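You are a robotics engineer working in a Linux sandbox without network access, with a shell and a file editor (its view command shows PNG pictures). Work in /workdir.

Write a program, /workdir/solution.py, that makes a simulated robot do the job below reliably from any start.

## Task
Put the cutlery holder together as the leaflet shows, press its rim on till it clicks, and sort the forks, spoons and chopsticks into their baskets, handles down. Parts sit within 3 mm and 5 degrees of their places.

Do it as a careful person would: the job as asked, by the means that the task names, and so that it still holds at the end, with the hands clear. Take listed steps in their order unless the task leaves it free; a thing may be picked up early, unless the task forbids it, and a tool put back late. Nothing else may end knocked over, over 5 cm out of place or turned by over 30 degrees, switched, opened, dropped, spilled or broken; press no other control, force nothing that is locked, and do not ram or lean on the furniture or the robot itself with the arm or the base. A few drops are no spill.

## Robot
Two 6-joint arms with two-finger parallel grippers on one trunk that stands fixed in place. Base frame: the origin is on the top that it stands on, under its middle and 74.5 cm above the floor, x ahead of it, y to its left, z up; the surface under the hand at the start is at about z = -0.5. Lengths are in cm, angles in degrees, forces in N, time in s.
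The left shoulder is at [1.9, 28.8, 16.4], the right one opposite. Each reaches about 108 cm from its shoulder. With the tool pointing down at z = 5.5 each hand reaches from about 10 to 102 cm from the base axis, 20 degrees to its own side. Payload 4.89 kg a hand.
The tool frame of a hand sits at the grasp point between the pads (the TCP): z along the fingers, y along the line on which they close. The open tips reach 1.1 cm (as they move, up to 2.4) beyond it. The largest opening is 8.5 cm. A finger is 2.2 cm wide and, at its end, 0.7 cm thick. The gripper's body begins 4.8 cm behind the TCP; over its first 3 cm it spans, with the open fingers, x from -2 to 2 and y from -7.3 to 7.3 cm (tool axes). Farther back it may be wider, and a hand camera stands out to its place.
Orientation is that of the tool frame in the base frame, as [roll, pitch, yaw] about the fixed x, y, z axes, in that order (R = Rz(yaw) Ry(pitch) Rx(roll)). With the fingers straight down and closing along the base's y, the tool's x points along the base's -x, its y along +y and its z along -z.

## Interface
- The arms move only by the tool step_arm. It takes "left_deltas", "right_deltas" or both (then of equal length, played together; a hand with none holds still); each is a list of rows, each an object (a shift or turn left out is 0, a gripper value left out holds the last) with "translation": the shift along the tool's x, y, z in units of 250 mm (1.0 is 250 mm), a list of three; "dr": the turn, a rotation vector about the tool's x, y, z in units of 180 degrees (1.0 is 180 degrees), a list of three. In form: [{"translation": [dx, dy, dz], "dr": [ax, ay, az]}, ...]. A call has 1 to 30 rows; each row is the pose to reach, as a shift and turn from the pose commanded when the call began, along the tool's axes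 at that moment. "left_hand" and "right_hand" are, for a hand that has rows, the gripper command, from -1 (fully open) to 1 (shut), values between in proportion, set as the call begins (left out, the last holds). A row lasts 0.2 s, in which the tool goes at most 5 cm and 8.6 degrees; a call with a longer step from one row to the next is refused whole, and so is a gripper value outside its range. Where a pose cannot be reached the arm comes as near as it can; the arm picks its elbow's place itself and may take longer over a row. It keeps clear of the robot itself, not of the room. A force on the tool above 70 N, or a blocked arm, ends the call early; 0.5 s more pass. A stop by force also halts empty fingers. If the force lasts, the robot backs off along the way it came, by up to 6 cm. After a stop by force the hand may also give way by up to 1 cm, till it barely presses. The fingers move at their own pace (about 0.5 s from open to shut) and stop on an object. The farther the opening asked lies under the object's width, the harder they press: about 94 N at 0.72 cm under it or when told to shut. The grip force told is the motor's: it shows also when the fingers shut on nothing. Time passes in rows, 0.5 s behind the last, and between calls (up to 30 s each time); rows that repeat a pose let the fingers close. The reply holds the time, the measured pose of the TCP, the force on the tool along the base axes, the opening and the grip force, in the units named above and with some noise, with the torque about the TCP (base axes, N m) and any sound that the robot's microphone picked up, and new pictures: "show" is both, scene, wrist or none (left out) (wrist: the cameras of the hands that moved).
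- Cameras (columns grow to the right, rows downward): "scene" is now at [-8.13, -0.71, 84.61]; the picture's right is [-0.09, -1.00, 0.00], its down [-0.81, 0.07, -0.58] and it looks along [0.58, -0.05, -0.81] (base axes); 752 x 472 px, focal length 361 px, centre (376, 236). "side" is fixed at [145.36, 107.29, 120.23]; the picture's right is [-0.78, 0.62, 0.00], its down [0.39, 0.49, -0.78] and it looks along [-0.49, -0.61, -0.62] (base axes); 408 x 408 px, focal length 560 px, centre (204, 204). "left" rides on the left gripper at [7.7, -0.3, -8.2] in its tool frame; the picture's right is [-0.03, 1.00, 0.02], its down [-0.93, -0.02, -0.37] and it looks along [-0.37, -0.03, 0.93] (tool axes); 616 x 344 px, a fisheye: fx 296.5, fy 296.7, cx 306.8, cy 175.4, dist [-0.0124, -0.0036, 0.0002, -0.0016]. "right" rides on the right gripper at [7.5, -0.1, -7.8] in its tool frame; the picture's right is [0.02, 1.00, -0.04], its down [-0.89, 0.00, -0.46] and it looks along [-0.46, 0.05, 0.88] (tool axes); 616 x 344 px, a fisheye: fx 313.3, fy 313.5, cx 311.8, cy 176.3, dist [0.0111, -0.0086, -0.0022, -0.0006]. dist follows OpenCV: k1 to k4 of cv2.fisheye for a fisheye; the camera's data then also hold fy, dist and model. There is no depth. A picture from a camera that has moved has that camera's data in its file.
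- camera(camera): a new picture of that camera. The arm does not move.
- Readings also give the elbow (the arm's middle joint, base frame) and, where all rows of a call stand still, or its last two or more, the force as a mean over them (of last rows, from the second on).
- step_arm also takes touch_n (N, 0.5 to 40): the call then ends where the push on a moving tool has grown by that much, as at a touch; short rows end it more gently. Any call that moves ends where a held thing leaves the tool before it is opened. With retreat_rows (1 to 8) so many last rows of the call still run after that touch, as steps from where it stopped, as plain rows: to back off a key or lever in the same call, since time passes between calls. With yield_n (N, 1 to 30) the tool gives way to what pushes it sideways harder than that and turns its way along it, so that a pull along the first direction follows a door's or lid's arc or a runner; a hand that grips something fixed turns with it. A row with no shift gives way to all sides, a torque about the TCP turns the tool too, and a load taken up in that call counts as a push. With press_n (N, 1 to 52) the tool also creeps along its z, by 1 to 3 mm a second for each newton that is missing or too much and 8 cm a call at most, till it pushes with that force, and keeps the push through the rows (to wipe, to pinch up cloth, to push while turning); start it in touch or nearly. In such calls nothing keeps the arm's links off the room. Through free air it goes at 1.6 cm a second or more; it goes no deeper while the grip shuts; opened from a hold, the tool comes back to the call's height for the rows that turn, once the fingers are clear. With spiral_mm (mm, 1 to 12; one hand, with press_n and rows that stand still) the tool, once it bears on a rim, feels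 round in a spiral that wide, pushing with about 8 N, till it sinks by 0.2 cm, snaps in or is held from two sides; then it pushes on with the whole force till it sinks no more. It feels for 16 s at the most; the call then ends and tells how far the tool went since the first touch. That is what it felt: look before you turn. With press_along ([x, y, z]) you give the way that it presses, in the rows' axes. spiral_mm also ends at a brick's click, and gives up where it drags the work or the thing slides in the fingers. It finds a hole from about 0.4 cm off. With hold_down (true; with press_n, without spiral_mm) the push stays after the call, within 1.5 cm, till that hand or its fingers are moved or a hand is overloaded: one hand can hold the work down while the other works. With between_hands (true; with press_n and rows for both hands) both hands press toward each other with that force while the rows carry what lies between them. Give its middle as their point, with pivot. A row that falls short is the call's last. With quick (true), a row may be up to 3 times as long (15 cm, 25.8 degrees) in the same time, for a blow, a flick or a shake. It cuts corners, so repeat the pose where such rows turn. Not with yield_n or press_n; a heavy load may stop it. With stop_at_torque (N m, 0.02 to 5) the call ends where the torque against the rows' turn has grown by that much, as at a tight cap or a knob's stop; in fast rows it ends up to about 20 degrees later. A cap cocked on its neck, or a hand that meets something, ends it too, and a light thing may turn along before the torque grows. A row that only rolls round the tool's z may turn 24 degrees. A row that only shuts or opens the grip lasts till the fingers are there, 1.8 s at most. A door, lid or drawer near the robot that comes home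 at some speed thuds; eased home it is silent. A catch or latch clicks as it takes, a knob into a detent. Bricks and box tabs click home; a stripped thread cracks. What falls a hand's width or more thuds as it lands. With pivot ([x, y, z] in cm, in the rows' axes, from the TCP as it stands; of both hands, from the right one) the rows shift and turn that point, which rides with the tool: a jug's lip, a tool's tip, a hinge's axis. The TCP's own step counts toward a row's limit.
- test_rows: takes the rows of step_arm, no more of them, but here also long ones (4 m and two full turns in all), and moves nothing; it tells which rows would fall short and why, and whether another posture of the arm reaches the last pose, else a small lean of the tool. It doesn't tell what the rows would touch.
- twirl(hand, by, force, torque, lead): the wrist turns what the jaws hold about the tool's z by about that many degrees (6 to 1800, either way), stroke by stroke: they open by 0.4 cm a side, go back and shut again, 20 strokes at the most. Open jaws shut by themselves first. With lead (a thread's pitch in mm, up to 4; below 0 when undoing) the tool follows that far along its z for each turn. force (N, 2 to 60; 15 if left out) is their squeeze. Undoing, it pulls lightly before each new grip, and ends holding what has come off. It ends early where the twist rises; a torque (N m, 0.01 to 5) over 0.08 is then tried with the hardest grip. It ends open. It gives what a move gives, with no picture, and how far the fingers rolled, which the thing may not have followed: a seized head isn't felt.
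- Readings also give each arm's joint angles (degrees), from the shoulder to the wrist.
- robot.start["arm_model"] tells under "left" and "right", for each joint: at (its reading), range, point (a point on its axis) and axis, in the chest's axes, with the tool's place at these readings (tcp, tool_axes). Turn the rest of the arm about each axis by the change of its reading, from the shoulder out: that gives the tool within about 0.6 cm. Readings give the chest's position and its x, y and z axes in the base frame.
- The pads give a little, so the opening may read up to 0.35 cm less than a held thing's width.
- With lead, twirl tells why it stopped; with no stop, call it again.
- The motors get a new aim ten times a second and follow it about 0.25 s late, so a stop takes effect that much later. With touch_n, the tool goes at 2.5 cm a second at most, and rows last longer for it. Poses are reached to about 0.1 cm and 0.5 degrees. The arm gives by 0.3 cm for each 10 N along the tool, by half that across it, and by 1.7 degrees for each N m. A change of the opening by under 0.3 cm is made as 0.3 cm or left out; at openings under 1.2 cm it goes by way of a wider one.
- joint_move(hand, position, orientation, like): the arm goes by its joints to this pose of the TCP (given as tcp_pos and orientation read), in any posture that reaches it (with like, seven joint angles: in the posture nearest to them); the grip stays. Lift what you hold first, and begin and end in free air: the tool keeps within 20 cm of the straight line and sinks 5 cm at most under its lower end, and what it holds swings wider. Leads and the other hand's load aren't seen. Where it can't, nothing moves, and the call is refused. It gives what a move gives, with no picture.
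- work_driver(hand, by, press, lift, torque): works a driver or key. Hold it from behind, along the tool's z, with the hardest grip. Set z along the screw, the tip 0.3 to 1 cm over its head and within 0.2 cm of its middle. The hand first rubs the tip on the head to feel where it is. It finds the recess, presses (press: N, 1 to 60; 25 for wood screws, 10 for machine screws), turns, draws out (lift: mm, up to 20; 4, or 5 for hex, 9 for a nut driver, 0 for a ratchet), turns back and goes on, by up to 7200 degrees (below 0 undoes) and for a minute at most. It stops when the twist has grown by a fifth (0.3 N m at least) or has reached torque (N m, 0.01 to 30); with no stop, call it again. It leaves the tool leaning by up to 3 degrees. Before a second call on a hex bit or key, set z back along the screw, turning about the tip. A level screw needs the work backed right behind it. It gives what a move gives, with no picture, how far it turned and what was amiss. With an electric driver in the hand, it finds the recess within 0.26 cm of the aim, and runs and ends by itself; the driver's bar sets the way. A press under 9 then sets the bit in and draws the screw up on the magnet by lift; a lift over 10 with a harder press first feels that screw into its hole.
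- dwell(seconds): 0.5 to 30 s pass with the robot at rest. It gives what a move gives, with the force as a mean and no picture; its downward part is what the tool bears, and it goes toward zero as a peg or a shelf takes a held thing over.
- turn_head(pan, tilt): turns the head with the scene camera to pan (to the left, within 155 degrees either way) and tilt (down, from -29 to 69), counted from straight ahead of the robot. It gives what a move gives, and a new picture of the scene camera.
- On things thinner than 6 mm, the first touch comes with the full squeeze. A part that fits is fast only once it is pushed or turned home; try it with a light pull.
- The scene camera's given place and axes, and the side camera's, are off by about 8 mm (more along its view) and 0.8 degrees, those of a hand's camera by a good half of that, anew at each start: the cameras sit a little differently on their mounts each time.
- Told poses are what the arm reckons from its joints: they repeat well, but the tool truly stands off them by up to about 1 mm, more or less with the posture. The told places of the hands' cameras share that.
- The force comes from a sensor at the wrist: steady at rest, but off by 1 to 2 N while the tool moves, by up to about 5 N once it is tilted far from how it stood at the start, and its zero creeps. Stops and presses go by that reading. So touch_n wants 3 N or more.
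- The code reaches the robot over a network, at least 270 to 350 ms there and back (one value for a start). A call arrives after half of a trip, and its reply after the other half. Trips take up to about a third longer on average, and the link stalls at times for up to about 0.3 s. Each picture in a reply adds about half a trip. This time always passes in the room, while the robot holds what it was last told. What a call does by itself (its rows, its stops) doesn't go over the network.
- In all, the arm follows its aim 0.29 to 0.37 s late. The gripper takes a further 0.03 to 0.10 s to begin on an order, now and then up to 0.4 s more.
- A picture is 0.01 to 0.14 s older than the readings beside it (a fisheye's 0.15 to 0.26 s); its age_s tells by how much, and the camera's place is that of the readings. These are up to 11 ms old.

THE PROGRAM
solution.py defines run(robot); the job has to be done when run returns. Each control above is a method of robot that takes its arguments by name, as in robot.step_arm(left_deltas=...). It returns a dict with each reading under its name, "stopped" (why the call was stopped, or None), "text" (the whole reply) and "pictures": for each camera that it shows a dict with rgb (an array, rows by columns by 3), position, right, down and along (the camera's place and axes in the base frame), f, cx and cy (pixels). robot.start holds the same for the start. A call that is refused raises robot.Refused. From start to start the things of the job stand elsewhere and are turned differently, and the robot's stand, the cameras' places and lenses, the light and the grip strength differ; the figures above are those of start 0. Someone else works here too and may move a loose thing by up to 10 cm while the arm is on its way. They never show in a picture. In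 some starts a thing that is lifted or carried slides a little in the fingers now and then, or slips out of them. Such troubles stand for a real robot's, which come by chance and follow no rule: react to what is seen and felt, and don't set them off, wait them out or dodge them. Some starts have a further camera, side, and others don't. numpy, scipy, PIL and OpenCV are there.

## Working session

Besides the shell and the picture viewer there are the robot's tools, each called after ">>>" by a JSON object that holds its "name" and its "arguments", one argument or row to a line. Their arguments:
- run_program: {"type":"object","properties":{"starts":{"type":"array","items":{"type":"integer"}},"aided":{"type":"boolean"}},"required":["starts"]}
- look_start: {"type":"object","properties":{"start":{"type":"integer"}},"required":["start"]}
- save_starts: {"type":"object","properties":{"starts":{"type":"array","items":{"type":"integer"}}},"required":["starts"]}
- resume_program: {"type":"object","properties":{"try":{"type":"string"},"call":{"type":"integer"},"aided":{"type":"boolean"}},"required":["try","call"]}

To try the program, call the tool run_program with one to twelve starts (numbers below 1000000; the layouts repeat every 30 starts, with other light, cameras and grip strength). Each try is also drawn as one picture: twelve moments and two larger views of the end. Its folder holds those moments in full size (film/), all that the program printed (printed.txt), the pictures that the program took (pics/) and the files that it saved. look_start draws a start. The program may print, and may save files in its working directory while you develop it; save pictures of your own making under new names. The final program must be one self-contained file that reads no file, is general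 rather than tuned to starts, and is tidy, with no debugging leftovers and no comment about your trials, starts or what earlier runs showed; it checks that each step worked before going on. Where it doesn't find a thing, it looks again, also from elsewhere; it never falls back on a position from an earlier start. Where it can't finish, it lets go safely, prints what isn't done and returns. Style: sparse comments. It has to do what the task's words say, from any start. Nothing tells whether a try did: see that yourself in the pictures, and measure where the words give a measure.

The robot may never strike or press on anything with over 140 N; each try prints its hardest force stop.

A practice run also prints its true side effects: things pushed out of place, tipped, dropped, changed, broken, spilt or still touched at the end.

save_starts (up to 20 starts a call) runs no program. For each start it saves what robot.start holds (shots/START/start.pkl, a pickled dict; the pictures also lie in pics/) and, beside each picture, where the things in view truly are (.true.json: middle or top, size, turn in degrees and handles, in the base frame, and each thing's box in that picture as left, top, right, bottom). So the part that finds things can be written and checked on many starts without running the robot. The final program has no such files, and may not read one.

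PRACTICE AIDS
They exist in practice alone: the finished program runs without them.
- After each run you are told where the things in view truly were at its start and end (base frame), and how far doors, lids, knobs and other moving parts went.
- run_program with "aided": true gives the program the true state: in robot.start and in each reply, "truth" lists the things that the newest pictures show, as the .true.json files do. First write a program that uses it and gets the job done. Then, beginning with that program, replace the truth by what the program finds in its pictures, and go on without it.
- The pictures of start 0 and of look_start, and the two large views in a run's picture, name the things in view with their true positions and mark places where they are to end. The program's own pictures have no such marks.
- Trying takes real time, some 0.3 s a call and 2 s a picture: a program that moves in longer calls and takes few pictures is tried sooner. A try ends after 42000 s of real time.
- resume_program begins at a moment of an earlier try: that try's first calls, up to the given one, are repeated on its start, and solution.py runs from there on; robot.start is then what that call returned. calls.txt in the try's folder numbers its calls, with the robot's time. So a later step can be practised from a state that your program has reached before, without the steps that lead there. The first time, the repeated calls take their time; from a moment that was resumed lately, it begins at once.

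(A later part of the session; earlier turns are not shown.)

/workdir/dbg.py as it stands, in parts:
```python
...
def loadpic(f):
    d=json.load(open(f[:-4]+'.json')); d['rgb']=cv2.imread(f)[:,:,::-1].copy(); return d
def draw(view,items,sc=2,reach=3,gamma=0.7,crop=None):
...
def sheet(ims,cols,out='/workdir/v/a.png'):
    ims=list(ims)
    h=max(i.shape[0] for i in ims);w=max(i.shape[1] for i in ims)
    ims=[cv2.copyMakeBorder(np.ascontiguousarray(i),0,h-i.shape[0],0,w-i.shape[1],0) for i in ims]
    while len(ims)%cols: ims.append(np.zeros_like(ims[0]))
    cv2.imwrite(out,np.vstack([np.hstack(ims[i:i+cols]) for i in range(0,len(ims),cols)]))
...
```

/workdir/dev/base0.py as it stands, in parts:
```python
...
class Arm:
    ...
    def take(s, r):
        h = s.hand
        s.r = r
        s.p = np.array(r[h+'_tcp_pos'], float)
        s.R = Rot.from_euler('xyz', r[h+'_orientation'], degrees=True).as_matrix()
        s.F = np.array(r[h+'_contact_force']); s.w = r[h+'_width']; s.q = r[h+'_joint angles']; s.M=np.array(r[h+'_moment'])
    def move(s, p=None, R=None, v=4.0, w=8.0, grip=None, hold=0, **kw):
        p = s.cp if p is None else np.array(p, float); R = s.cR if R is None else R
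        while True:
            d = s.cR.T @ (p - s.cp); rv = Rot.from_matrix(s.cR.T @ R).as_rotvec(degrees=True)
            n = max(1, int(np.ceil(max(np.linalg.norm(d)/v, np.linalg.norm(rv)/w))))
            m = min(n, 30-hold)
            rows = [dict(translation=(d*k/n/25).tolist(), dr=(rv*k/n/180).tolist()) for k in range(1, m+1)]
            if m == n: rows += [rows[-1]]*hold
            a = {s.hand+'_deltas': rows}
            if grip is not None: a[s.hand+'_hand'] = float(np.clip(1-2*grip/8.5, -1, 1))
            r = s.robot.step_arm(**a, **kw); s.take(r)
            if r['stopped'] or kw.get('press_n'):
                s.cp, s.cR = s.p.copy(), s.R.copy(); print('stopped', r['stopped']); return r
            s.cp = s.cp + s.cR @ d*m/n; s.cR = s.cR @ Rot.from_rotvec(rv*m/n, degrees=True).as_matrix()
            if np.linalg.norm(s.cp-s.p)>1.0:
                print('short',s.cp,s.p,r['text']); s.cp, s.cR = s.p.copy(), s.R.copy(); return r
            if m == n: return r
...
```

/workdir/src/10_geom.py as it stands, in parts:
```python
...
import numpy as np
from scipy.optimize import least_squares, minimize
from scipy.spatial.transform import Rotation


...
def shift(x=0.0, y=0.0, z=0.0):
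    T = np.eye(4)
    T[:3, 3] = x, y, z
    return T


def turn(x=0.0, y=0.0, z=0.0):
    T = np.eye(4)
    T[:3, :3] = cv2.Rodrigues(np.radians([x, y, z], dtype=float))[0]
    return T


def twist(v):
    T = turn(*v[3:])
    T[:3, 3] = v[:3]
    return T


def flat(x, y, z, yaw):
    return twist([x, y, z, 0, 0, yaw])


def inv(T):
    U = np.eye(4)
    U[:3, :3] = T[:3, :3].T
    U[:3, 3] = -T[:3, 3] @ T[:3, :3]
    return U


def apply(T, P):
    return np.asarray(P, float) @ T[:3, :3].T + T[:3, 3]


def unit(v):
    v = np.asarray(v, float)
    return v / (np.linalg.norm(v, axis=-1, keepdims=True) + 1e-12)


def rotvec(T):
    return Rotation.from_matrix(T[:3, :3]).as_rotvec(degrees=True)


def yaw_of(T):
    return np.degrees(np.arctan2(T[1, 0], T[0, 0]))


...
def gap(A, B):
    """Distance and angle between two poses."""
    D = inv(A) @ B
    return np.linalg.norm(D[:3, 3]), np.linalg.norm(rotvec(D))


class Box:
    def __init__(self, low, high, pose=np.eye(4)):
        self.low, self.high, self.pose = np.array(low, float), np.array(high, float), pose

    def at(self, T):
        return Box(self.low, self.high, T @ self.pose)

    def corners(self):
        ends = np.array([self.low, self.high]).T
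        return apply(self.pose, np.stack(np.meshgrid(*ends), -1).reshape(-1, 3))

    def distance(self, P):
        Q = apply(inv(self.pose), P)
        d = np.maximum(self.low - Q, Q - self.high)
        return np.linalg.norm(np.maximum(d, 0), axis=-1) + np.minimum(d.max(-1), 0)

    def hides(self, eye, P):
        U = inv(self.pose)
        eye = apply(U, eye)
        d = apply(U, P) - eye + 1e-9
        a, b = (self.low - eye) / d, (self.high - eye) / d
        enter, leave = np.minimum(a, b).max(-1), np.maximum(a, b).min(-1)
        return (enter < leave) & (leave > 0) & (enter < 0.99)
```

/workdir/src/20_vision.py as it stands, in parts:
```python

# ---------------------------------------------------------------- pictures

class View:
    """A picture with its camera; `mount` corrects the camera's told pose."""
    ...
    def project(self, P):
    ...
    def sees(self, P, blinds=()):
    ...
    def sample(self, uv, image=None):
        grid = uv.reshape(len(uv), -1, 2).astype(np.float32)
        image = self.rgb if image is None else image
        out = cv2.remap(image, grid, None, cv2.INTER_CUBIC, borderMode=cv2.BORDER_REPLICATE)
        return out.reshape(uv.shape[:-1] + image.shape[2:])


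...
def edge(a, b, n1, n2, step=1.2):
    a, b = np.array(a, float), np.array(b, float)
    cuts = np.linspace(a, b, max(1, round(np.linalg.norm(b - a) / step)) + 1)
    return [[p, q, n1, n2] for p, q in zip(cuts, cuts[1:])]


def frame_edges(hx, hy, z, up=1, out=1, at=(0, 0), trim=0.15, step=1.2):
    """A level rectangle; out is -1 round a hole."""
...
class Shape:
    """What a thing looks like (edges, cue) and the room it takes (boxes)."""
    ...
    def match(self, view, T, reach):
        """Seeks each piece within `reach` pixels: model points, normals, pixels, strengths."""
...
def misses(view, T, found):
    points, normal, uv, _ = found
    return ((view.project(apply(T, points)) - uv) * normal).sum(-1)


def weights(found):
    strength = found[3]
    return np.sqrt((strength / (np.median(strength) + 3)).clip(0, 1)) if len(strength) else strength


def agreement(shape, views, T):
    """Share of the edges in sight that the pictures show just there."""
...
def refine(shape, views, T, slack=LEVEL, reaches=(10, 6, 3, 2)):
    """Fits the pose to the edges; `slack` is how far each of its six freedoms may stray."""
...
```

```bash
cd /workdir && cat > src/40_arm.py <<'E'


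# ---------------------------------------------------------------- arms

class Trouble(Exception):
    """A step did not work."""


DOWN = turn(y=180)
WIDEST = 8.5
UPPER_ARM, FOREARM, WRIST_OFFSET, WRIST_LINK, HAND = 42.5, 39.2, 13.4, 10.0, 24.21


def pointing(position, yaw, tilt=0.0):
    return flat(*position, yaw) @ turn(y=-tilt) @ DOWN


def tip_reach(width):
    """How far the finger tips lie beyond the TCP at this opening."""
    return np.sqrt(5.7 ** 2 - (width / 2 - 0.55) ** 2) - 3.27


def finger_boxes(width):
    tip = tip_reach(width)
    finger = [Box((-1.3, width / 2 - 0.1, tip - 4), (1.3, width / 2 + 1.5, tip + 0.2)),
              Box((-2.1, 0, -9), (2.1, max(6.5, width / 2 + 3.3), tip - 6)),
              Box((-2.1, width / 2, tip - 6), (2.1, width / 2 + 3.6, tip - 3.6))]
    return finger + [box.at(turn(z=180)) for box in finger]


def hand_spheres(width):
    y, tip = width / 2, tip_reach(width)
    finger = [(x, y + 0.35, tip - z, 0.35) for x in (-0.78, 0, 0.78) for z in (0.33, 1.0)]
    finger += [(x, y + 0.65, tip - z, 0.65) for x in (-0.5, 0.5) for z in (1.35, 2.3, 3.2)]
    finger += [(x, y + 0.9, tip - 4.7, 1.0) for x in (-1, 1)]
    finger += [(0, y + 2.2, tip - 4.6, 1.3), (0, 0.65 * y + 4.0, tip / 2 - 5.7, 1.5), (0, 0.3 * y + 5.4, -7.3 - 0.3 * y, 1.7),
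               (0, 0.3 * y + 1.4, -5.2, 2.2), (0, 2.8, -8, 2.6)]
    body = [(0, 0, z, 4.6) for z in (-12.5, -16, -20, -24, -27)] + [(8.1, 0, -10.1, 2.7), (5.2, 0, -11.6, 1.5), (-4, 0, -10, 3)]
    return np.vstack([finger, np.array(finger) * [1, -1, 1, 1], body])


def line(A, B, count=None):
    """Poses along the straight way from A to B."""
    D = inv(A) @ B
    distance, angle = gap(A, B)
    shares = np.linspace(0, 1, count or int(max(distance, angle / 3)) + 2)
    return np.array([A @ twist(s * np.r_[D[:3, 3], rotvec(D)]) for s in shares])


class Linkage:
    """The arm's geometry. Its angles are heading, lean, elbow, wrist pitch, wrist side angle and roll."""

    def __init__(self, base):
        self.base, self.inward = np.array(base, float), -np.sign(base[1])

    @staticmethod
    def plane(heading):
        c, s = np.cos(heading), np.sin(heading)
        return np.stack([c, s, 0 * c], -1), np.stack([-s, c, 0 * c], -1)

    def angles(self, poses):
        x, z = poses[:, :3, 0], poses[:, :3, 2]
        wrist = poses[:, :3, 3] - HAND * z - self.base
        with np.errstate(invalid="ignore"):
            heading = np.arctan2(wrist[:, 1], wrist[:, 0])
            heading -= self.inward * np.arcsin(WRIST_OFFSET / np.hypot(wrist[:, 0], wrist[:, 1]))
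            ahead, left = self.plane(heading)
            link = unit(np.cross(z, left))
            root = wrist - WRIST_LINK * link
            out, up = (root * ahead).sum(-1), root[:, 2]
            elbow = np.arccos((out ** 2 + up ** 2 - UPPER_ARM ** 2 - FOREARM ** 2) / (2 * UPPER_ARM * FOREARM))
        lean = np.arctan2(out, up) - np.arctan2(FOREARM * np.sin(elbow), UPPER_ARM + FOREARM * np.cos(elbow))
        pitch = np.arctan2(link[:, 2], (link * ahead).sum(-1))
        roll = np.arctan2((x * np.cross(link, z)).sum(-1), -(x * link).sum(-1))
        return np.degrees([heading, lean, elbow, pitch, np.arcsin((z * left).sum(-1).clip(-1, 1)), roll]).T

    @staticmethod
    def allows(angles):
        heading, lean, elbow, pitch, side, roll = angles.T
        return ((abs(heading) < 120) & (abs(lean - 10) < 75) & (elbow > 18) & (elbow < 155)
                & (abs(lean + elbow + pitch - 103) < 160) & (abs(side) < 68) & (abs(roll) < 171))

    def joints(self, angles):
        """Elbow, forearm's end, wrist's root, and the tool's pose."""
        heading, lean, bend, pitch, side, roll = np.radians(angles).T[:, :, None]
        ahead, left = self.plane(heading[:, 0])
        up = np.array([0.0, 0.0, 1.0])
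        elbow = self.base + UPPER_ARM * (np.sin(lean) * ahead + np.cos(lean) * up)
        end = elbow + FOREARM * (np.sin(lean + bend) * ahead + np.cos(lean + bend) * up)
        root = end + self.inward * WRIST_OFFSET * left
        link = np.cos(pitch) * ahead + np.sin(pitch) * up
        z = np.cos(side) * np.cross(left, link) + np.sin(side) * left
        x = np.sin(roll) * np.cross(link, z) - np.cos(roll) * link
        poses = np.tile(np.eye(4), (len(angles), 1, 1))
        poses[:, :3] = np.stack([x, np.cross(z, x), z, root + WRIST_LINK * link + HAND * z], -1)
        return elbow, end, root, poses

    def spheres(self, angles, carried):
        """Centres and radii that cover the links; `carried` are spheres in the tool's frame."""
        elbow, end, root, poses = self.joints(angles)
        inward = (root - end) / WRIST_OFFSET
        wrist = poses[:, :3, 3] - HAND * poses[:, :3, 2]
        links = [(self.base + 4 * inward, self.base + 15.5 * inward, 3, 7.0),
                 (self.base + 13.8 * inward, elbow + 13.8 * inward, 13, 6.0), (elbow + 2 * inward, elbow + 15 * inward, 3, 7.0),
                 (elbow + 0.7 * inward, end + 0.7 * inward, 10, 5.0), (end - 1.5 * inward, root, 5, 5.2),
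                 (1.2 * root - 0.2 * wrist, wrist, 4, 5.2)]
        held = np.einsum("nij,sj->nsi", poses[:, :3, :3], carried[:, :3]) + poses[:, None, :3, 3]
        centres = np.concatenate([np.linspace(a, b, n, axis=1) for a, b, n, _ in links] + [held], 1)
        return centres, np.concatenate([np.full(n, r) for _, _, n, r in links] + [carried[:, 3]])

    def sweep(self, a, b):
        """Poses on the way from one set of angles to another."""
        return self.joints(np.linspace(a, b, int(np.linalg.norm((b - a) * [0.7, 0.7, 0.5, 0.3, 0.3, 0.25])) + 2))[3]


class Arm:
    def __init__(self, cell, name):
        self.cell, self.name = cell, name
        start = cell.robot.start
        self.linkage = Linkage(np.add(start["chest position"], start["arm_model"][name]["point"][0]))
        self.lens = inv(self.pose) @ View(start["pictures"][name]).told
        self.mount = np.eye(4)
        self.load = self.hold = None

    def reading(self, key):
        return np.array(self.cell.readings[f"{self.name}_{key}"], float)

    @property
    def pose(self):
        T = shift(*self.reading("tcp_pos"))
        T[:3, :3] = Rotation.from_euler("xyz", self.reading("orientation"), degrees=True).as_matrix()
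        return T

    @property
    def width(self):
        return float(self.reading("width"))

    @property
    def other(self):
        return next(arm for arm in self.cell.arms if arm is not self)

    def outfit(self, width=None, load=None, hold=None):
        """Spheres round the hand and its load, as given or else as they are now."""
        if width is None:
            width, load, hold = self.width, self.load, self.hold
        if load is None:
            return hand_spheres(width)
        points = apply(hold, np.vstack([box.grid() for box in load.shape.boxes]))
        return np.vstack([hand_spheres(width), np.c_[points, np.zeros(len(points))]])

    def clearance(self, poses, outfit=None, ignore=()):
        """For each pose and obstacle the room between them; far below zero where the pose is out of reach."""
        angles = self.linkage.angles(np.asarray(poses))
        centres, radii = self.linkage.spheres(np.nan_to_num(angles), self.outfit() if outfit is None else outfit)
        room = [(box.distance(centres) - radii).min(1) for box in self.cell.obstacles(ignore)]
        own = np.linalg.norm(centres[:, :29:2, None] - centres[:, None, 38:], axis=-1) - radii[:29:2, None] - radii[38:]
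        room.append(own.min((1, 2)) + 1.5)
        if self.other not in ignore:
            points, sizes = self.other.linkage.spheres(self.other.linkage.angles(self.other.pose[None]), self.other.outfit())
            apart = (cdist(centres.reshape(-1, 3), points[0]) - sizes).min(1).reshape(len(angles), -1)
            room.append((apart - radii).min(1) - 1.5)
        return np.where(self.linkage.allows(angles), room, -99.0).T

    def fits(self, poses, outfit=None, ignore=(), margin=0.0):
        reachable = self.linkage.allows(self.linkage.angles(np.asarray(poses))).all()
        return reachable and self.clearance(poses, outfit, ignore).min() > margin

    def effort(self, poses, start=None):
        angles = self.linkage.angles(np.array([self.pose if start is None else start, *poses]))
        effort = np.linalg.norm((angles[1:] - angles[0]) * [2, 2, 1.5, 1, 1, 0.7], axis=1)
        return np.where(self.linkage.allows(angles[1:]), effort, np.inf)

    def route(self, goal):
        """A way to the goal that keeps clear of everything known, or None."""
        ends = np.array([self.pose, goal])
        first, last = self.linkage.angles(ends)
        outfit = self.outfit()
        room = self.clearance(ends, outfit)
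        if room[1].min() < -0.3:
            return None
        needed = np.minimum(room.min(0) - 0.2, 2.0)
        detours = [[]]
        for lift in (3, 8, 14, 22):
            raised = ends.copy()
            raised[:, 2, 3] = ends[:, 2, 3].max() + lift
            above = self.linkage.angles(raised)
            detours += [above[:1], above[1:], above]
        for spread in np.linspace(0.3, 1.5, 120):
            shares = np.sort(self.cell.random.random(2))[:, None]
            detours.append(first + shares * (last - first) + spread * self.cell.random.normal(0, [15, 12, 12, 20, 15, 30], (2, 6)))
        for detour in detours:
            stops = np.array([first, *detour, last])
            if self.linkage.allows(stops[1:]).all():
                path = np.concatenate([self.linkage.sweep(a, b) for a, b in zip(stops, stops[1:])])
                if all((self.clearance(part, outfit) >= needed).all() for part in (path[::5], path)):
                    return path
        return None

    def step(self, poses, width=None, **options):
        back = inv(self.pose)
        options[f"{self.name}_deltas"] = [{"translation": (D[:3, 3] / 25).tolist(), "dr": (rotvec(D) / 180).tolist()}
                                          for D in back @ np.asarray(poses)]
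        if width is not None:
            options[f"{self.name}_hand"] = float(np.clip(1 - 2 * width / WIDEST, -1, 1))
        return self.cell.call("step_arm", **options)

    def follow(self, path, pace=4.2, **options):
        """Runs along a path at `pace` cm a row, easing in and out. False if something stopped it."""
        lengths = [max(d / pace, a / 7.5) + 1e-6 for d, a in map(gap, path, path[1:])]
        times = np.r_[0, np.cumsum(lengths)]
        k = np.arange(int(times[-1]) + 3)
        speeds = np.minimum(1, np.minimum(k + 1, k[::-1] + 1) / 3)
        places = np.interp(np.cumsum(speeds) / speeds.sum() * times[-1], times, np.arange(len(path)))
        rows = [blend(path[int(p)], path[min(int(p) + 1, len(path) - 1)], p % 1) for p in places]
        for part in np.array_split(np.array(rows), (len(rows) + 22) // 23):
            if self.step(part, **options)["stopped"]:
                return False
            distance, angle = gap(self.pose, part[-1])
            if distance > 0.7 or angle > 1.0:
                if distance > 3 or angle > 6:
                    raise Trouble(f"the {self.name} arm fell short")
                self.cell.call("dwell", seconds=0.5)
                self.step([part[-1]] * 2)
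        return True

    def glide(self, goal, pace=2.0):
        if not self.follow(line(self.pose, goal), pace):
            raise Trouble(f"the {self.name} hand met something")

    def feel(self, goal, force=5.0, pace=0.5):
        """Moves straight toward the goal till it touches something. True if it did."""
        return not self.follow(line(self.pose, goal), pace, touch_n=force)

    def travel(self, goal):
        path = self.route(goal)
        if path is None and self.other.load is None and self.other.park():
            path = self.route(goal)
        if path is None:
            raise Trouble(f"the {self.name} arm has no free way")
        if not self.follow(path):
            raise Trouble(f"the {self.name} arm met something")

    def park(self):
        for x, y, z in ((46, 36, 36), (38, 32, 38), (32, 27, 38), (28, 24, 36)):
            goal = pointing((x, -self.linkage.inward * y, z), 0)
            if gap(self.pose, goal)[0] < 1:
                return True
            path = self.route(goal) if self.fits([goal], margin=0.5) else None
            if path is not None:
                return self.follow(path)
        return False

    def grip(self, width):
        self.step([self.pose] * 4, width)
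        return self.width

    def picture(self):
        blinds = [box.at(arm.pose) for arm in self.cell.arms for box in finger_boxes(arm.width)]
        return View(self.cell.call("camera", camera=self.name)["pictures"][self.name], self.mount, blinds)

    def aim(self, eye, target, roll):
        """The tool's pose that puts the target in the middle of a picture taken from the eye."""
        along = unit(np.subtract(target, eye))
        down = unit(np.cross(along, turn(z=roll)[:3, 1]) + 1e-6)
        camera = shift(*eye)
        camera[:3, :3] = Rotation.from_matrix(np.array([np.cross(down, along), down, along]).T).as_matrix()
        return camera @ inv(self.lens)

    def look(self, target, offsets, rolls=range(-180, 180, 30), margin=1.0):
        """A picture of the target from the first of these offsets that can be reached, or None."""
        for offset in offsets:
            poses = np.array([self.aim(np.add(target, offset), target, roll) for roll in rolls])
            for pose in poses[np.argsort(self.effort(poses) + 150 * poses[:, 2, 2])]:
                if self.fits([pose], ignore=[self.other] * (self.other.load is None), margin=margin):
                    self.travel(pose)
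                    return self.picture()
        return None
E
python - <<'E'
import re
s=open('/workdir/src/10_geom.py').read()
s=s.replace("from scipy.optimize import least_squares, minimize\n","from scipy.optimize import least_squares\nfrom scipy.spatial.distance import cdist\n")
s=s.replace('''class Box:''','''def blend(A, B, share):
    D = inv(A) @ B
    return A @ twist(share * np.r_[D[:3, 3], rotvec(D)])


def line(A, B):
    distance, angle = gap(A, B)
    return np.array([blend(A, B, share) for share in np.linspace(0, 1, int(max(distance, angle / 3)) + 2)])


class Box:''')
s=s.replace('''    def corners(self):
        ends = np.array([self.low, self.high]).T
        return apply(self.pose, np.stack(np.meshgrid(*ends), -1).reshape(-1, 3))
''','''    def grid(self, spacing=4.5):
        cuts = [np.linspace(a, b, int((b - a) / spacing) + 2) for a, b in zip(self.low, self.high)]
        return apply(self.pose, np.stack(np.meshgrid(*cuts), -1).reshape(-1, 3))
''')
open('/workdir/src/10_geom.py','w').write(s)
s=open('/workdir/src/40_arm.py').read()
s=s[:s.index('def line(A')]+s[s.index('class Linkage'):]
open('/workdir/src/40_arm.py','w').write(s)
E
cat > tt.py <<'E'
from dbg import *
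for i in (0,19,29):
    s=pickle.load(open(f'shots/{i}/start.pkl','rb'))
    for n in ('left','right'):
        L=Linkage(np.add(s["chest position"], s["arm_model"][n]["point"][0])); T=shift(*s[n+'_tcp_pos']); T[:3,:3]=Rotation.from_euler('xyz',s[n+'_orientation'],degrees=True).as_matrix()
        q=L.angles(T[None]); print(q,s[n+'_joint angles'],abs(L.joints(q)[3]-T).max().round(5),L.joints(q)[0],s[n+'_elbow'])
T=pointing((50,0,20),70,40); print(abs(L.joints(L.angles(T[None]))[3]-T).max(),T)
E
python tt.py
```

```text
[[-17.16   8.44  89.89  -0.     0.   -17.26]] [17.2, 8.5, 0.0, 89.9, 98.3, 90.0, 17.3] 0.0 [[11.94 40.14 58.45]] [11.69, 39.5, 58.39]
[[-2.64  1.15 97.34 -0.    0.   -2.74]] [-2.7, 1.1, 0.0, 97.4, 98.5, 90.0, -2.7] 0.0 [[  6.83 -42.06  58.9 ]] [6.8, -41.32, 58.9]
[[ -5.07 -36.34 118.06  -0.11   0.09  -4.97]] [5.1, -36.3, 0.0, 118.1, 81.7, 90.1, 5.1] 0.0 [[-19.08  44.23  50.61]] [-19.12, 43.5, 50.58]
[[18.64  9.45 80.8  -0.   -0.   18.64]] [18.6, 9.5, 0.0, 80.8, 90.3, 90.0, 18.6] 0.0 [[ 12.62 -39.76  58.3 ]] [12.41, -39.12, 58.3]
[[-20.17  25.68  73.14  -0.     0.   -20.17]] [20.2, 25.7, 0.0, 73.1, 98.8, 90.0, 20.1] 0.0 [[23.28 35.64 54.71]] [23.1, 35.0, 54.71]
[[  5.45 -35.29 113.93   0.01   0.1    5.45]] [5.5, -35.2, 0.0, 113.9, 78.6, 89.9, 5.5] 0.0 [[-18.45 -44.34  51.1 ]] [-18.51, -43.6, 51.1]
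9.663381206337363e-12 [[-0.26 -0.94  0.22 50.  ]
 [-0.72  0.34  0.6   0.  ]
 [-0.64  0.   -0.77 20.  ]
 [ 0.    0.    0.    1.  ]]
```

```bash
cd /workdir && cat > src/25_search.py <<'E'


def level_grid(half_x, half_y, cell):
    x, y = (np.arange(-round(half / cell), round(half / cell) + 1) * cell for half in (half_x, half_y))
    return np.stack(np.broadcast_arrays(x[:, None], y[None], 0.0), -1)


class Stencil:
    """Seeks a footprint in a picture as seen from straight above, at the footprint's level."""

    def __init__(self, footprint, level, feature, yaws, halo=0.8, cell=0.25):
        self.level, self.feature, self.yaws, self.cell = level, feature, yaws, cell
        x, y, _ = level_grid(16, 16, 0.1).transpose(2, 0, 1)
        inside = footprint(x, y)
        around = (cv2.distanceTransform(np.uint8(~inside), cv2.DIST_L2, 5) < halo * 10) & ~inside
        self.radius = np.hypot(x, y)[around].max()
        sector = np.round(np.arctan2(y / y[around].max(), x / x[around].max()) * 2 / np.pi) % 4
        parts = [(inside & (sector == k), around & (sector == k)) for k in range(4)]
        self.parts = [cv2.GaussianBlur(np.float32(a / a.sum() - b / b.sum()), (0, 0), 4 * cell) * (10 * cell) ** 2 for a, b in parts]

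    def guesses(self, view, centre, half, count):
        """The likeliest poses round a point of the surface, each with its score."""
        points = level_grid(half[0] + self.radius, half[1] + self.radius, self.cell) + centre + [0, 0, self.level]
        rgb = view.sample(view.project(points), cv2.GaussianBlur(view.rgb, (0, 0), 0.6)).clip(0) + 4
        plan, seen = np.float32(self.feature(rgb)), view.sees(points)
        if not seen.any():
            return []
        plan[~seen] = np.median(plan[seen])
        grid = level_grid(self.radius, self.radius, self.cell)
        best, best_yaw = np.full(plan.shape, -9.0), np.zeros(plan.shape)
        for yaw in self.yaws:
            source = np.float32(apply(turn(z=-yaw), grid)[..., 1::-1] * 10 + 160)
            scores = np.array([cv2.filter2D(plan, -1, cv2.remap(part, source, None, cv2.INTER_LINEAR)) for part in self.parts])
            score = (scores.min(0) + scores.mean(0)) / 2
            best_yaw[score > best] = yaw
            best = np.maximum(best, score)
        peaks = (best == cv2.dilate(best, np.ones((9, 9)))) & (abs(points - centre)[..., :2] <= half).all(-1)
        found = sorted(zip(-best[peaks], points[peaks][:, 0], points[peaks][:, 1], best_yaw[peaks]))[:count]
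        return [(flat(x, y, centre[2], yaw), -score) for score, x, y, yaw in found]
E
cat > src/30_things.py <<'E'


# ---------------------------------------------------------------- things

MAT = 0.8
TRAY_FLOOR, TRAY_WALL = 0.6, 1.6
SLEEVE_HEIGHT, BASKET_HEIGHT, TAB_HEIGHT, RIM_HEIGHT = 8.4, 8.3, 10.4, 1.3
PITCH = 7.72
SLOT_X, SLOT_Y = 1.45, 1.8


def not_wood(rgb):
    return -((rgb[..., 0] - rgb[..., 2]) / rgb.sum(-1)).clip(-0.08, 0.3) * 4


TRAY = Shape(frame_edges(4.1, 12.4, TRAY_WALL, trim=1) + frame_edges(4.1, 12.4, 0, -1, trim=1), black_on_wood,
             [Box((-4.1, -12.4, 0), (4.1, 12.4, TRAY_WALL))], outline=True)
TRAY_STENCIL = Stencil(lambda x, y: (abs(x) < 4.2) & (abs(y) < 12.4), 1.2, not_wood, range(-24, 25, 2), 1.1, 0.4)

SHEET = shift(z=0.3) @ turn(y=-30)
SHEET_HALF, SHEET_HEIGHT = 21.0, 29.7


def leaflet_edges():
    up, slant = (0, 0, 1), SHEET[:3, 2]
    low, high = (apply(SHEET, [[0, -SHEET_HALF, h], [0, SHEET_HALF, h]]) for h in (0, SHEET_HEIGHT))
    pieces = edge(*low, up, -slant, 3) + edge(*high, up, slant, 3)
    pieces += edge((-19.5, -SHEET_HALF, 0.3), (-19.5, SHEET_HALF, 0.3), up, (-1, 0, 0), 3)
    for a, b in zip(low, high):
        out = (0, np.sign(a[1]), 0)
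        pieces += edge(a, b, up, out, 2) + edge((-19.5, a[1], 0.3), (-5, a[1], 0.3), up, out, 1.5)
    return pieces


LEAFLET = Shape(leaflet_edges(), any_step,
                [Box((-0.4, -SHEET_HALF, 0), (0, SHEET_HALF, SHEET_HEIGHT), SHEET), Box((-19.5, -14, 0), (-11, 14, 18))],
                hiding=[Box((-0.4, 0.5 - SHEET_HALF, 0.5), (-0.2, SHEET_HALF - 0.5, SHEET_HEIGHT - 0.5), SHEET)])
E
cat > t5.py <<'E'
from dbg import *
TR=json.load(open('trays.json')); ims=[]; out={}
for i in sorted(map(int,os.listdir('shots'))):
    v=View(loadpic(f'shots/{i}/pics/000_scene.png')); x,y,yaw,z=TR[str(i%30)]; t=time.time()
    g=TRAY_STENCIL.guesses(v,np.array([48,0,.3]),(20,30),3); T0,b=refine(TRAY,[v],g[0][0],reaches=(4,3,2))
    T,a=max((refine(LEAFLET,[v],T0@shift(-17,dy,-.8),reaches=(12,8,4,3)) for dy in (-12,-8,-4,0,4,8,12)),key=lambda r:r[1])
    print(i,'%.2f %.2f %.1f %.2f'%(g[0][1],g[1][1],np.hypot(T0[0,3]-x,T0[1,3]-y),b),(inv(T0)@T)[:2,3].round(1),round(yaw_of(inv(T0)@T),1),round(a,2),apply(T@SHEET,[[0,21,29.7],[0,-21,29.7]])[:,:2].ravel().round(0),'%.1f'%(time.time()-t))
    out[i]=(T0,T)
    if i<30: ims.append(draw(v,[(LEAFLET,T)],1,crop=(320,150)))
sheet(ims,5); pickle.dump(out,open('layout.pkl','wb'))
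E
python t5.py
```

```text
0 0.49 0.29 0.5 0.76 [-16.1  -1.3] -0.3 0.72 [ 18.  16.  20. -26.] 0.3
1 0.52 0.26 0.1 0.83 [-15.8   0.1] 0.9 0.6 [ 14.  17.  17. -25.] 0.2
2 0.37 0.17 0.2 0.91 [-17.3  -5.6] 1.4 0.51 [ 13.   7.  19. -35.] 0.2
3 0.41 0.27 0.4 0.88 [-17.1  -1.7] 0.2 0.61 [ 13.  31.  18. -11.] 0.2
4 0.53 0.23 0.6 0.70 [-16.5   0.3] 1.0 0.69 [ 15.  20.  12. -22.] 0.2
5 0.48 0.21 0.6 0.63 [-15.5  -8.3] -0.2 0.59 [ 15.  14.  19. -28.] 0.2
6 0.42 0.27 0.0 0.91 [-16.7   2.8] 0.8 0.6 [ 14.  30.  11. -12.] 0.3
7 0.37 0.20 0.2 0.90 [-17.9   7. ] 1.4 0.52 [17. 37. 16. -5.] 0.2
8 0.49 0.20 0.2 0.87 [-17.1   2.5] -0.6 0.54 [19. 34. 14. -8.] 0.2
9 0.44 0.20 0.9 0.59 [-15.5  -3.2] -0.4 0.64 [ 10.  12.  10. -30.] 0.2
10 0.51 0.25 0.7 0.63 [-15.    0.2] -0.1 0.72 [ 15.  25.  15. -17.] 0.2
11 0.51 0.23 0.6 0.49 [-16.5  -3.6] -0.4 0.64 [ 15.  23.  16. -19.] 0.2
12 0.44 0.28 0.4 0.92 [-17.3  -1.7] -1.2 0.56 [ 18.  24.  23. -17.] 0.2
13 0.48 0.20 0.6 0.60 [-16.4   1.4] -1.4 0.54 [24. 33. 21. -9.] 0.2
14 0.50 0.23 0.4 0.82 [-15.5  -0.4] -0.1 0.59 [ 15.  31.  15. -11.] 0.2
15 0.49 0.24 0.2 0.86 [-15.8   0.1] -0.5 0.7 [ 13.  23.  13. -19.] 0.2
16 0.47 0.22 0.1 0.77 [-16.2  -6.4] -1.6 0.71 [ 17.  14.  14. -28.] 0.2
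17 0.46 0.12 0.7 0.59 [-15.2   0. ] 0.3 0.61 [ 11.  19.  12. -23.] 0.2
18 0.54 0.24 0.2 0.78 [-17.5   2.6] -0.4 0.67 [23. 33. 21. -9.] 0.2
19 0.42 0.20 0.7 0.77 [-15.1  -0.8] 0.6 0.52 [ 12.  30.  13. -11.] 0.2
20 0.40 0.23 0.7 0.62 [-15.7   2. ] -0.7 0.66 [ 11.  26.   9. -16.] 0.2
21 0.46 0.24 0.3 0.84 [-16.1   4.9] 0.6 0.64 [ 15.  28.  19. -13.] 0.2
22 0.43 0.19 0.2 0.86 [-16.3   0.6] 0.1 0.62 [ 19.  23.  15. -19.] 0.2
23 0.47 0.19 0.4 0.57 [-16.    0.9] 0.5 0.47 [ 19.  24.  23. -17.] 0.2
24 0.49 0.27 0.4 0.63 [-15.8   3.6] -1.0 0.55 [ 20.  23.  19. -19.] 0.2
25 0.52 0.19 0.2 0.68 [-16.2   2.8] -2.0 0.66 [ 21.  28.  19. -14.] 0.2
26 0.56 0.29 0.2 0.91 [-17.2  -2.2] 3.6 0.65 [ 23.  16.  22. -26.] 0.3
27 0.56 0.34 0.3 0.69 [-16.   -2.7] 0.8 0.66 [ 10.  24.  13. -18.] 0.2
28 0.40 0.23 0.3 0.86 [-17.2   2.1] -3.0 0.57 [ 20.  23.  20. -19.] 0.3
29 0.52 0.16 0.1 0.82 [-15.8  -0.2] -0.7 0.67 [ 14.  14.  10. -28.] 0.3
30 0.43 0.29 0.7 0.62 [-15.8  -1.6] -0.2 0.59 [ 18.  16.  21. -25.] 0.3
33 0.54 0.30 1.6 0.82 [-16.3  -0.7] 0.3 0.58 [13. 32. 18. -9.] 0.3
35 0.37 0.20 1.2 0.79 [-15.8  -8.3] -0.4 0.68 [ 16.  15.  19. -27.] 0.3
49 0.49 0.21 3.3 0.79 [-14.9  -0.8] -0.2 0.64 [ 10.  32.  10. -10.] 0.3
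60 0.43 0.29 0.7 0.70 [-15.9  -0.9] -0.4 0.6 [ 17.  16.  21. -26.] 0.2
63 0.47 0.26 2.8 0.83 [-16.3  -0.7] 0.5 0.59 [12. 33. 17. -9.] 0.2
65 0.59 0.22 0.8 0.80 [-15.8  -8.5] -0.2 0.71 [ 15.  15.  18. -27.] 0.2
93 0.54 0.34 1.5 0.87 [-16.2  -0.6] -0.6 0.67 [13. 33. 18. -9.] 0.2
1003 0.47 0.21 2.1 0.89 [-16.9   0.3] -1.8 0.67 [23. 35. 20. -7.] 0.2
1023 0.48 0.28 0.1 0.89 [-16.7  -1.1] -0.5 0.57 [ 14.  32.  19. -10.] 0.2
```

View /workdir/v/a.png

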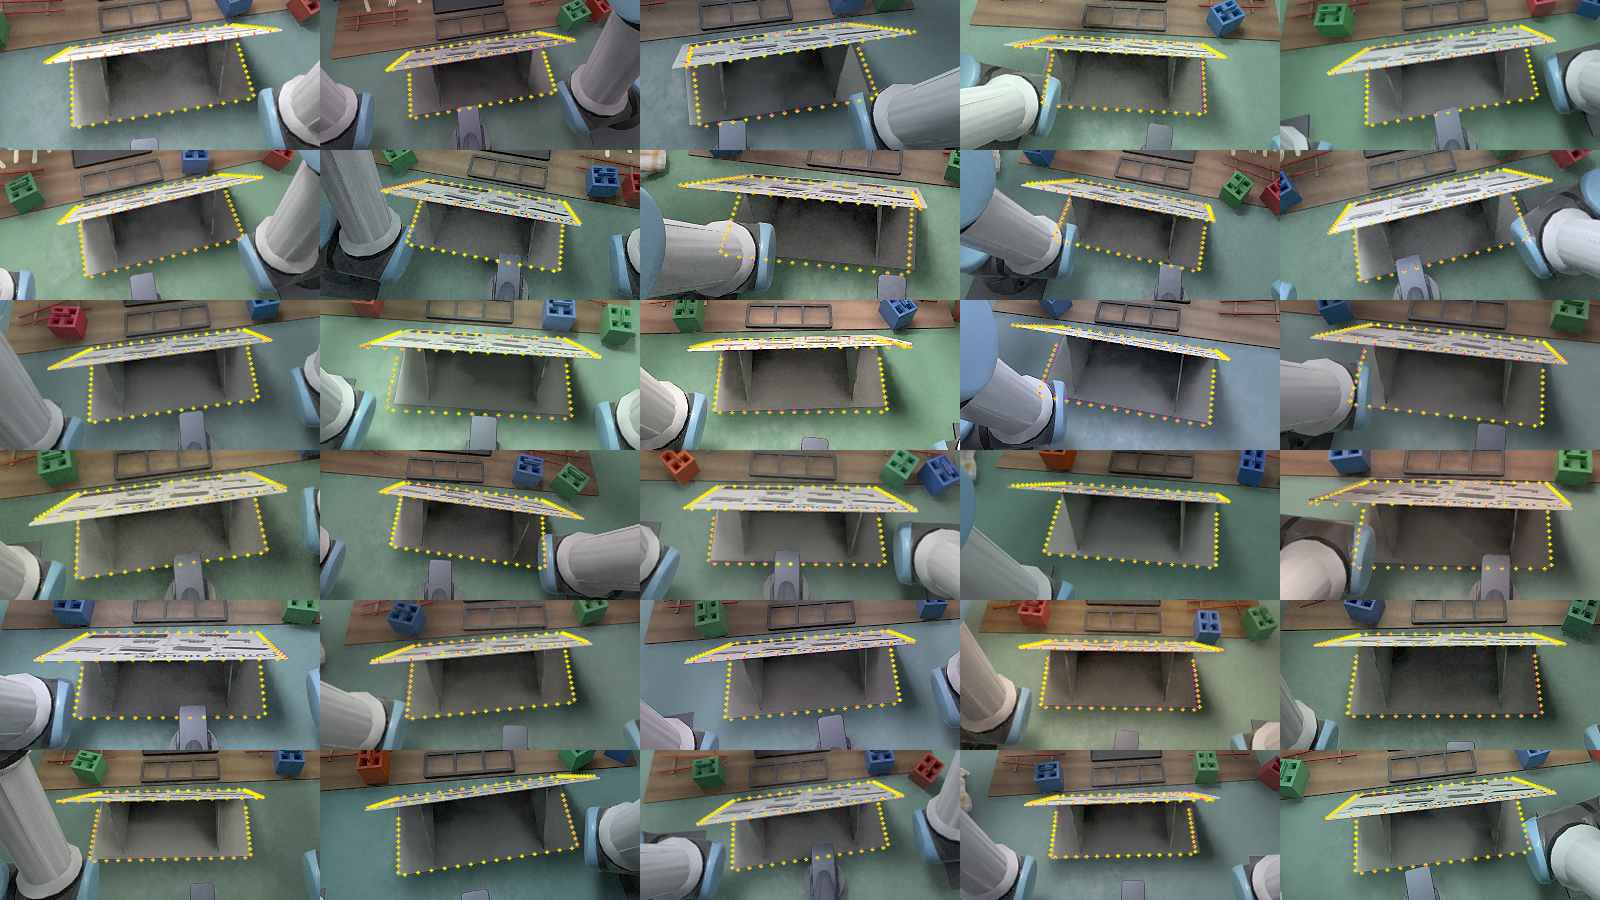

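```bash
cd /workdir && python - <<'E'
s=open('src/30_things.py').read()
s=s[:s.index('def leaflet_edges')]+'''def sheet_edges(step):
    up, slant = (0, 0, 1), SHEET[:3, 2]
    low, high = (apply(SHEET, [[0, -SHEET_HALF, h], [0, SHEET_HALF, h]]) for h in (0, SHEET_HEIGHT))
    return (edge(*low, up, -slant, 3) + edge(*high, up, slant, 3)
            + edge(low[0], high[0], up, (0, -1, 0), step) + edge(low[1], high[1], up, (0, 1, 0), step))


LEAFLET = Shape(sheet_edges(2), pale_on_dark,
                [Box((-0.4, -SHEET_HALF, 0), (0, SHEET_HALF, SHEET_HEIGHT), SHEET), Box((-19.5, -14, 0), (-11, 14, 18))])
LEAFLET_FROM_ABOVE = Shape(sheet_edges(6) + frame_edges(9.75, SHEET_HALF, 0.3, at=(-9.75, 0)), any_step, [],
                           hiding=[Box((-0.4, 0.5 - SHEET_HALF, 0.5), (-0.2, SHEET_HALF - 0.5, SHEET_HEIGHT - 0.5), SHEET)])


class Thing:
    def __init__(self, name, shape, pose):
        self.name, self.shape, self.pose = name, shape, pose
'''
open('src/30_things.py','w').write(s)
E
cat > src/50_cell.py <<'E'


# ---------------------------------------------------------------- the work place

def cone(distance, slant, bearings):
    return [turn(z=bearing)[:3, :3] @ turn(y=slant)[:3, 2] * distance for bearing in bearings]


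def best_fit(fits):
    return max(fits, key=lambda fit: fit[1], default=(None, 0.0))


class Cell:
    """The robot, and what it knows about the things round it."""

    def __init__(self, robot):
        self.robot, self.readings = robot, dict(robot.start)
        self.random = np.random.default_rng(0)
        self.arms = [Arm(self, "left"), Arm(self, "right")]
        self.things, self.unknown = [], []
        self.tray = self.leaflet = None

    def call(self, control, **arguments):
        try:
            reply = getattr(self.robot, control)(**arguments)
        except self.robot.Refused as refusal:
            raise Trouble(f"{control} was refused: {refusal}")
        self.readings.update(reply)
        return reply

    @property
    def level(self):
        return self.tray.pose[2, 3]

    def obstacles(self, ignore=()):
        post, wall = Box((-12, -3.5, 0), (-4, 3.5, 95)), Box((-150, -150, -50), (150, -80, 150), self.tray.pose)
        top = Box((-150, -150, -50), (150, 150, -2 if "mat" in ignore else 0), self.tray.pose)
        away = [*ignore, *(arm.load for arm in self.arms)]
        return [post, wall, top, *self.unknown] + [box.at(thing.pose) for thing in self.things if thing not in away
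                                                   for box in thing.shape.boxes]

    def get_bearings(self):
        """Finds the tray and the leaflet, and sets the hand cameras right."""
        self.overview()
        self.unknown = [Box((-16, -65, 0), (30, 65, 11.5), self.tray.pose),
                        Box((-2, -SHEET_HALF - 3, 0), (2, SHEET_HALF + 3, SHEET_HEIGHT), self.leaflet.pose @ SHEET)]
        first = max(self.arms, key=lambda arm: arm.linkage.inward * self.leaflet.pose[1, 3])
        self.calibrate(first, touch=True)
        self.measure_leaflet(first)
        self.unknown.pop()
        first.park()
        self.calibrate(first.other, touch=False)

    def overview(self):
        view = View(self.robot.start["pictures"]["scene"])
        for pan in (0, 15, -15, None):
            guess, score = best_fit(TRAY_STENCIL.guesses(view, np.array([50, 0, 0.3]), (22, 32), 1))
            if score > 0.25:
                tray = refine(TRAY, [view], guess, reaches=(4, 3, 2))[0]
                leaflet, score = best_fit(refine(LEAFLET_FROM_ABOVE, [view], tray @ shift(-16.5, y, -MAT), (5, 5, 1, 0, 0, 10), (10, 6, 4, 3))
                                          for y in range(-15, 16, 3))
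                if score > 0.3:
                    leaflet[2, 3] = tray[2, 3] - MAT
                    self.tray, self.leaflet = Thing("tray", TRAY, tray), Thing("leaflet", LEAFLET, leaflet)
                    self.things = [self.tray, self.leaflet]
                    return
            if pan is not None:
                view = View(self.call("turn_head", pan=pan, tilt=58)["pictures"]["scene"])
        raise Trouble("the tray and the leaflet were not found")

    def calibrate(self, arm, touch):
        """Finds how the camera sits on the hand, from pictures of the tray taken all round."""
        side, yaw = -arm.linkage.inward, yaw_of(self.tray.pose)
        views = []
        for x, y, z, swing, tilt in ((-4, 0, 25, 0, 0), (-2, 5, 22, 70, 0), (-1, -3, 16, 110, -20), (-3, 0, 15, 165, 0),
                                     (2, 3, 17, 160, 30), (0, 6, 16, 90, 30), (-1, 0, 15, 20, 25), (-2, 0, 14, 0, 0)):
            pose = pointing(apply(self.tray.pose, (x, side * y, z)), yaw - side * swing, tilt)
            if arm.fits([pose], ignore=[arm.other]):
                arm.travel(pose)
                views.append(arm.picture())
        if len(views) < 4:
            raise Trouble(f"the {arm.name} camera cannot get round the tray")
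        if touch:
            self.tray.pose = best_fit(TRAY_STENCIL.guesses(views[0], self.tray.pose[:3, 3], (6, 6), 1) + [(self.tray.pose, 0.1)])[0]
            self.fit_mount(arm, views, 0.5)
            self.tray.pose[2, 3] = self.touch_tray(arm) - TRAY_FLOOR
        if self.fit_mount(arm, views, 0.002) < 0.5:
            raise Trouble(f"the {arm.name} camera's pictures of the tray do not agree")

    def fit_mount(self, arm, views, height_slack):
        start, x = self.tray.pose, np.zeros(10)
        slack = np.array([0.5, 0.5, 0.5, 0.6, 0.6, 0.6, 2, 2, height_slack, 5])

        def arrange(x):
            arm.mount, self.tray.pose = twist((x * slack)[:6]), start @ flat(*(x * slack)[6:])
            for view in views:
                view.pose = view.told @ arm.mount

        def residuals(x):
            arrange(x)
            return np.concatenate([misses(view, self.tray.pose, f) * weights(f) for view, f in zip(views, found)] + [0.3 * x])

        for reach in (16, 12, 8, 4, 3, 2):
            arrange(x)
            found = [TRAY.match(view, self.tray.pose, reach) for view in views]
            x = least_squares(residuals, x, loss="cauchy", f_scale=0.3 * reach).x
        arrange(x)
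        return agreement(TRAY, views, self.tray.pose)

    def touch_tray(self, arm):
        """The height of the tray's floor, by touch."""
        floor = pointing(apply(self.tray.pose, (0, 0, TRAY_FLOOR + tip_reach(0))), yaw_of(self.tray.pose))
        arm.travel(shift(z=13) @ floor)
        arm.grip(0)
        height = None
        if not arm.feel(shift(z=1.2) @ floor, 6) and arm.feel(shift(z=-1.2) @ floor, 4, 0.15):
            height = arm.pose[2, 3] - tip_reach(0)
        arm.glide(shift(z=13) @ floor, 3)
        arm.grip(WIDEST)
        if height is None:
            raise Trouble("the tray's floor is not where it was seen")
        return height

    def measure_leaflet(self, arm):
        views, side = [], -arm.linkage.inward
        for bearings in ((0, 15, 30), (40, 25, -20), (-15, 55)):
            middle = apply(self.leaflet.pose @ SHEET, (0, 0, 14))
            view = arm.look(middle, cone(42, 42, side * np.array(bearings)), (-120, -90, -60, 60, 90, 120, 150, -150))
            views += [view] if view else []
            if len(views) > 1:
                start = flat(*self.leaflet.pose[:2, 3], self.level - MAT, yaw_of(self.leaflet.pose))
                pose, score = best_fit(refine(LEAFLET, views, start @ shift(x, y), reaches=(16, 10, 5, 3))
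                                       for x in (-2, 0, 2) for y in (-6, -3, 0, 3, 6))
                if score > 0.5:
                    self.leaflet.pose = pose
                    return
        raise Trouble("the leaflet's place is not clear")
E
cat > dev/rec.py <<'E'


# ---- development only
import pickle as _pk, traceback as _tb, time as _tm
np.set_printoptions(suppress=True, precision=2, linewidth=170)
_LOG = []
def ps(T): return 'None' if T is None else '%s%s' % (T[:3, 3].round(2), rotvec(T).round(1))
_NOTES = []
def note(*a): _NOTES.append('#%d ' % len(_LOG) + ' '.join(map(str, a)))
class _Rec:
    def __init__(s, robot): s._r = robot; s.start = robot.start; s.Refused = robot.Refused
    def __getattr__(s, n):
        def f(**k):
            try: r = getattr(s._r, n)(**k)
            except s.Refused as e:
                _LOG.append((n, k, str(e))); note('REFUSED', e); raise
            c = dict(r); c['pictures'] = {a: {x: y for x, y in p.items() if x != 'rgb'} for a, p in (r.get('pictures') or {}).items()}
            _LOG.append((n, k, c))
            extra = [l for l in r['text'].split('\n') if l and not l.startswith(('left_', 'right_', 'clock', 'chest', 'head', 'taken', 'truth'))]
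            if extra: note('TEXT', ' / '.join(extra).replace("the force on the tool changed by as much as was asked; the commanded pose now lies on the row's line, as far along as the tool got", 'touch')[:300])
            return r
        return f
def _fmt(x):
    if isinstance(x, np.ndarray) and x.shape == (4, 4): return ps(x)
    if isinstance(x, (list, tuple)): return '(' + ','.join(map(_fmt, x[:6])) + ')'
    if isinstance(x, (float, np.floating)): return '%.2f' % x
    if hasattr(x, 'name'): return x.name + (ps(x.pose) if isinstance(x, Thing) else '')
    return str(x)[:80] if isinstance(x, (str, int, np.ndarray, np.bool_, type(None))) else type(x).__name__
def _trace(cls, names):
    for n in names.split():
        if not hasattr(cls, n): continue
        def mk(n, f):
            def g(s, *a, **k):
                try: r = f(s, *a, **k)
                except Trouble as e: note(n, _fmt(a), 'TROUBLE', e); raise
                note(getattr(s, 'name', ''), n, _fmt(a), '->', _fmt(r)); return r
            return g
        setattr(cls, n, mk(n, getattr(cls, n)))
exec(open('/workdir/dev/trace.py').read()) if False else None
TRACE
_run = run
def run(robot):
    t = _tm.time(); c = _tm.process_time()
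    try: _run(_Rec(robot))
    except Exception: _tb.print_exc(); note(_tb.format_exc())
    finally:
        _pk.dump((robot.start, _LOG), open('log.pkl', 'wb')); open('notes.txt', 'w').write('\n'.join(_NOTES) + '\n')
        print('real %.0f s, cpu %.0f s' % (_tm.time() - t, _tm.process_time() - c))
E
sed -i '/^exec(open/d' dev/rec.py
cat > dev/trace.py <<'E'
_trace(Cell,'fit_mount touch_tray measure_leaflet')
E
cat > build.sh <<'E'
#!/bin/bash
# build.sh final | dev [extra.py]
cd /workdir
cat src/*.py > solution.py
if [ "$1" != final ]; then
  [ -n "$2" ] && cat "$2" >> solution.py
  sed -e '/^TRACE$/{r dev/trace.py' -e 'd}' dev/rec.py >> solution.py
fi
python -c "import ast;ast.parse(open('/workdir/solution.py').read())" && wc -l solution.py
E
chmod +x build.sh
cat > dev/e5.py <<'E'

def run(robot):
    cell=Cell(robot); cell.get_bearings(); note(ps(cell.tray.pose),ps(cell.leaflet.pose))
    out=[]
    for arm in sorted(cell.arms,key=lambda a:abs(a.pose[1,3])):
        s=-arm.linkage.inward
        for x,y,h in ((4,6,42),(9,31,34),(-7,36,40)):
            v=arm.look(apply(cell.tray.pose,(x,s*y,0)),cone(h,10,[180])+cone(h,25,[-s*90,180])+cone(h+5,40,[-s*90,-s*135]))
            note('look',len(_LOG),v is not None,ps(arm.pose))
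            if v: v.rgb=v.rgb.astype(np.uint8); out.append(dict(v.__dict__,blinds=[(b.low,b.high,b.pose) for b in v.blinds]))
        arm.park()
    _pk.dump((cell.tray.pose,cell.leaflet.pose,out),open('survey.pkl','wb'))
E
./build.sh dev dev/e5.py
```

```text
871 solution.py
```

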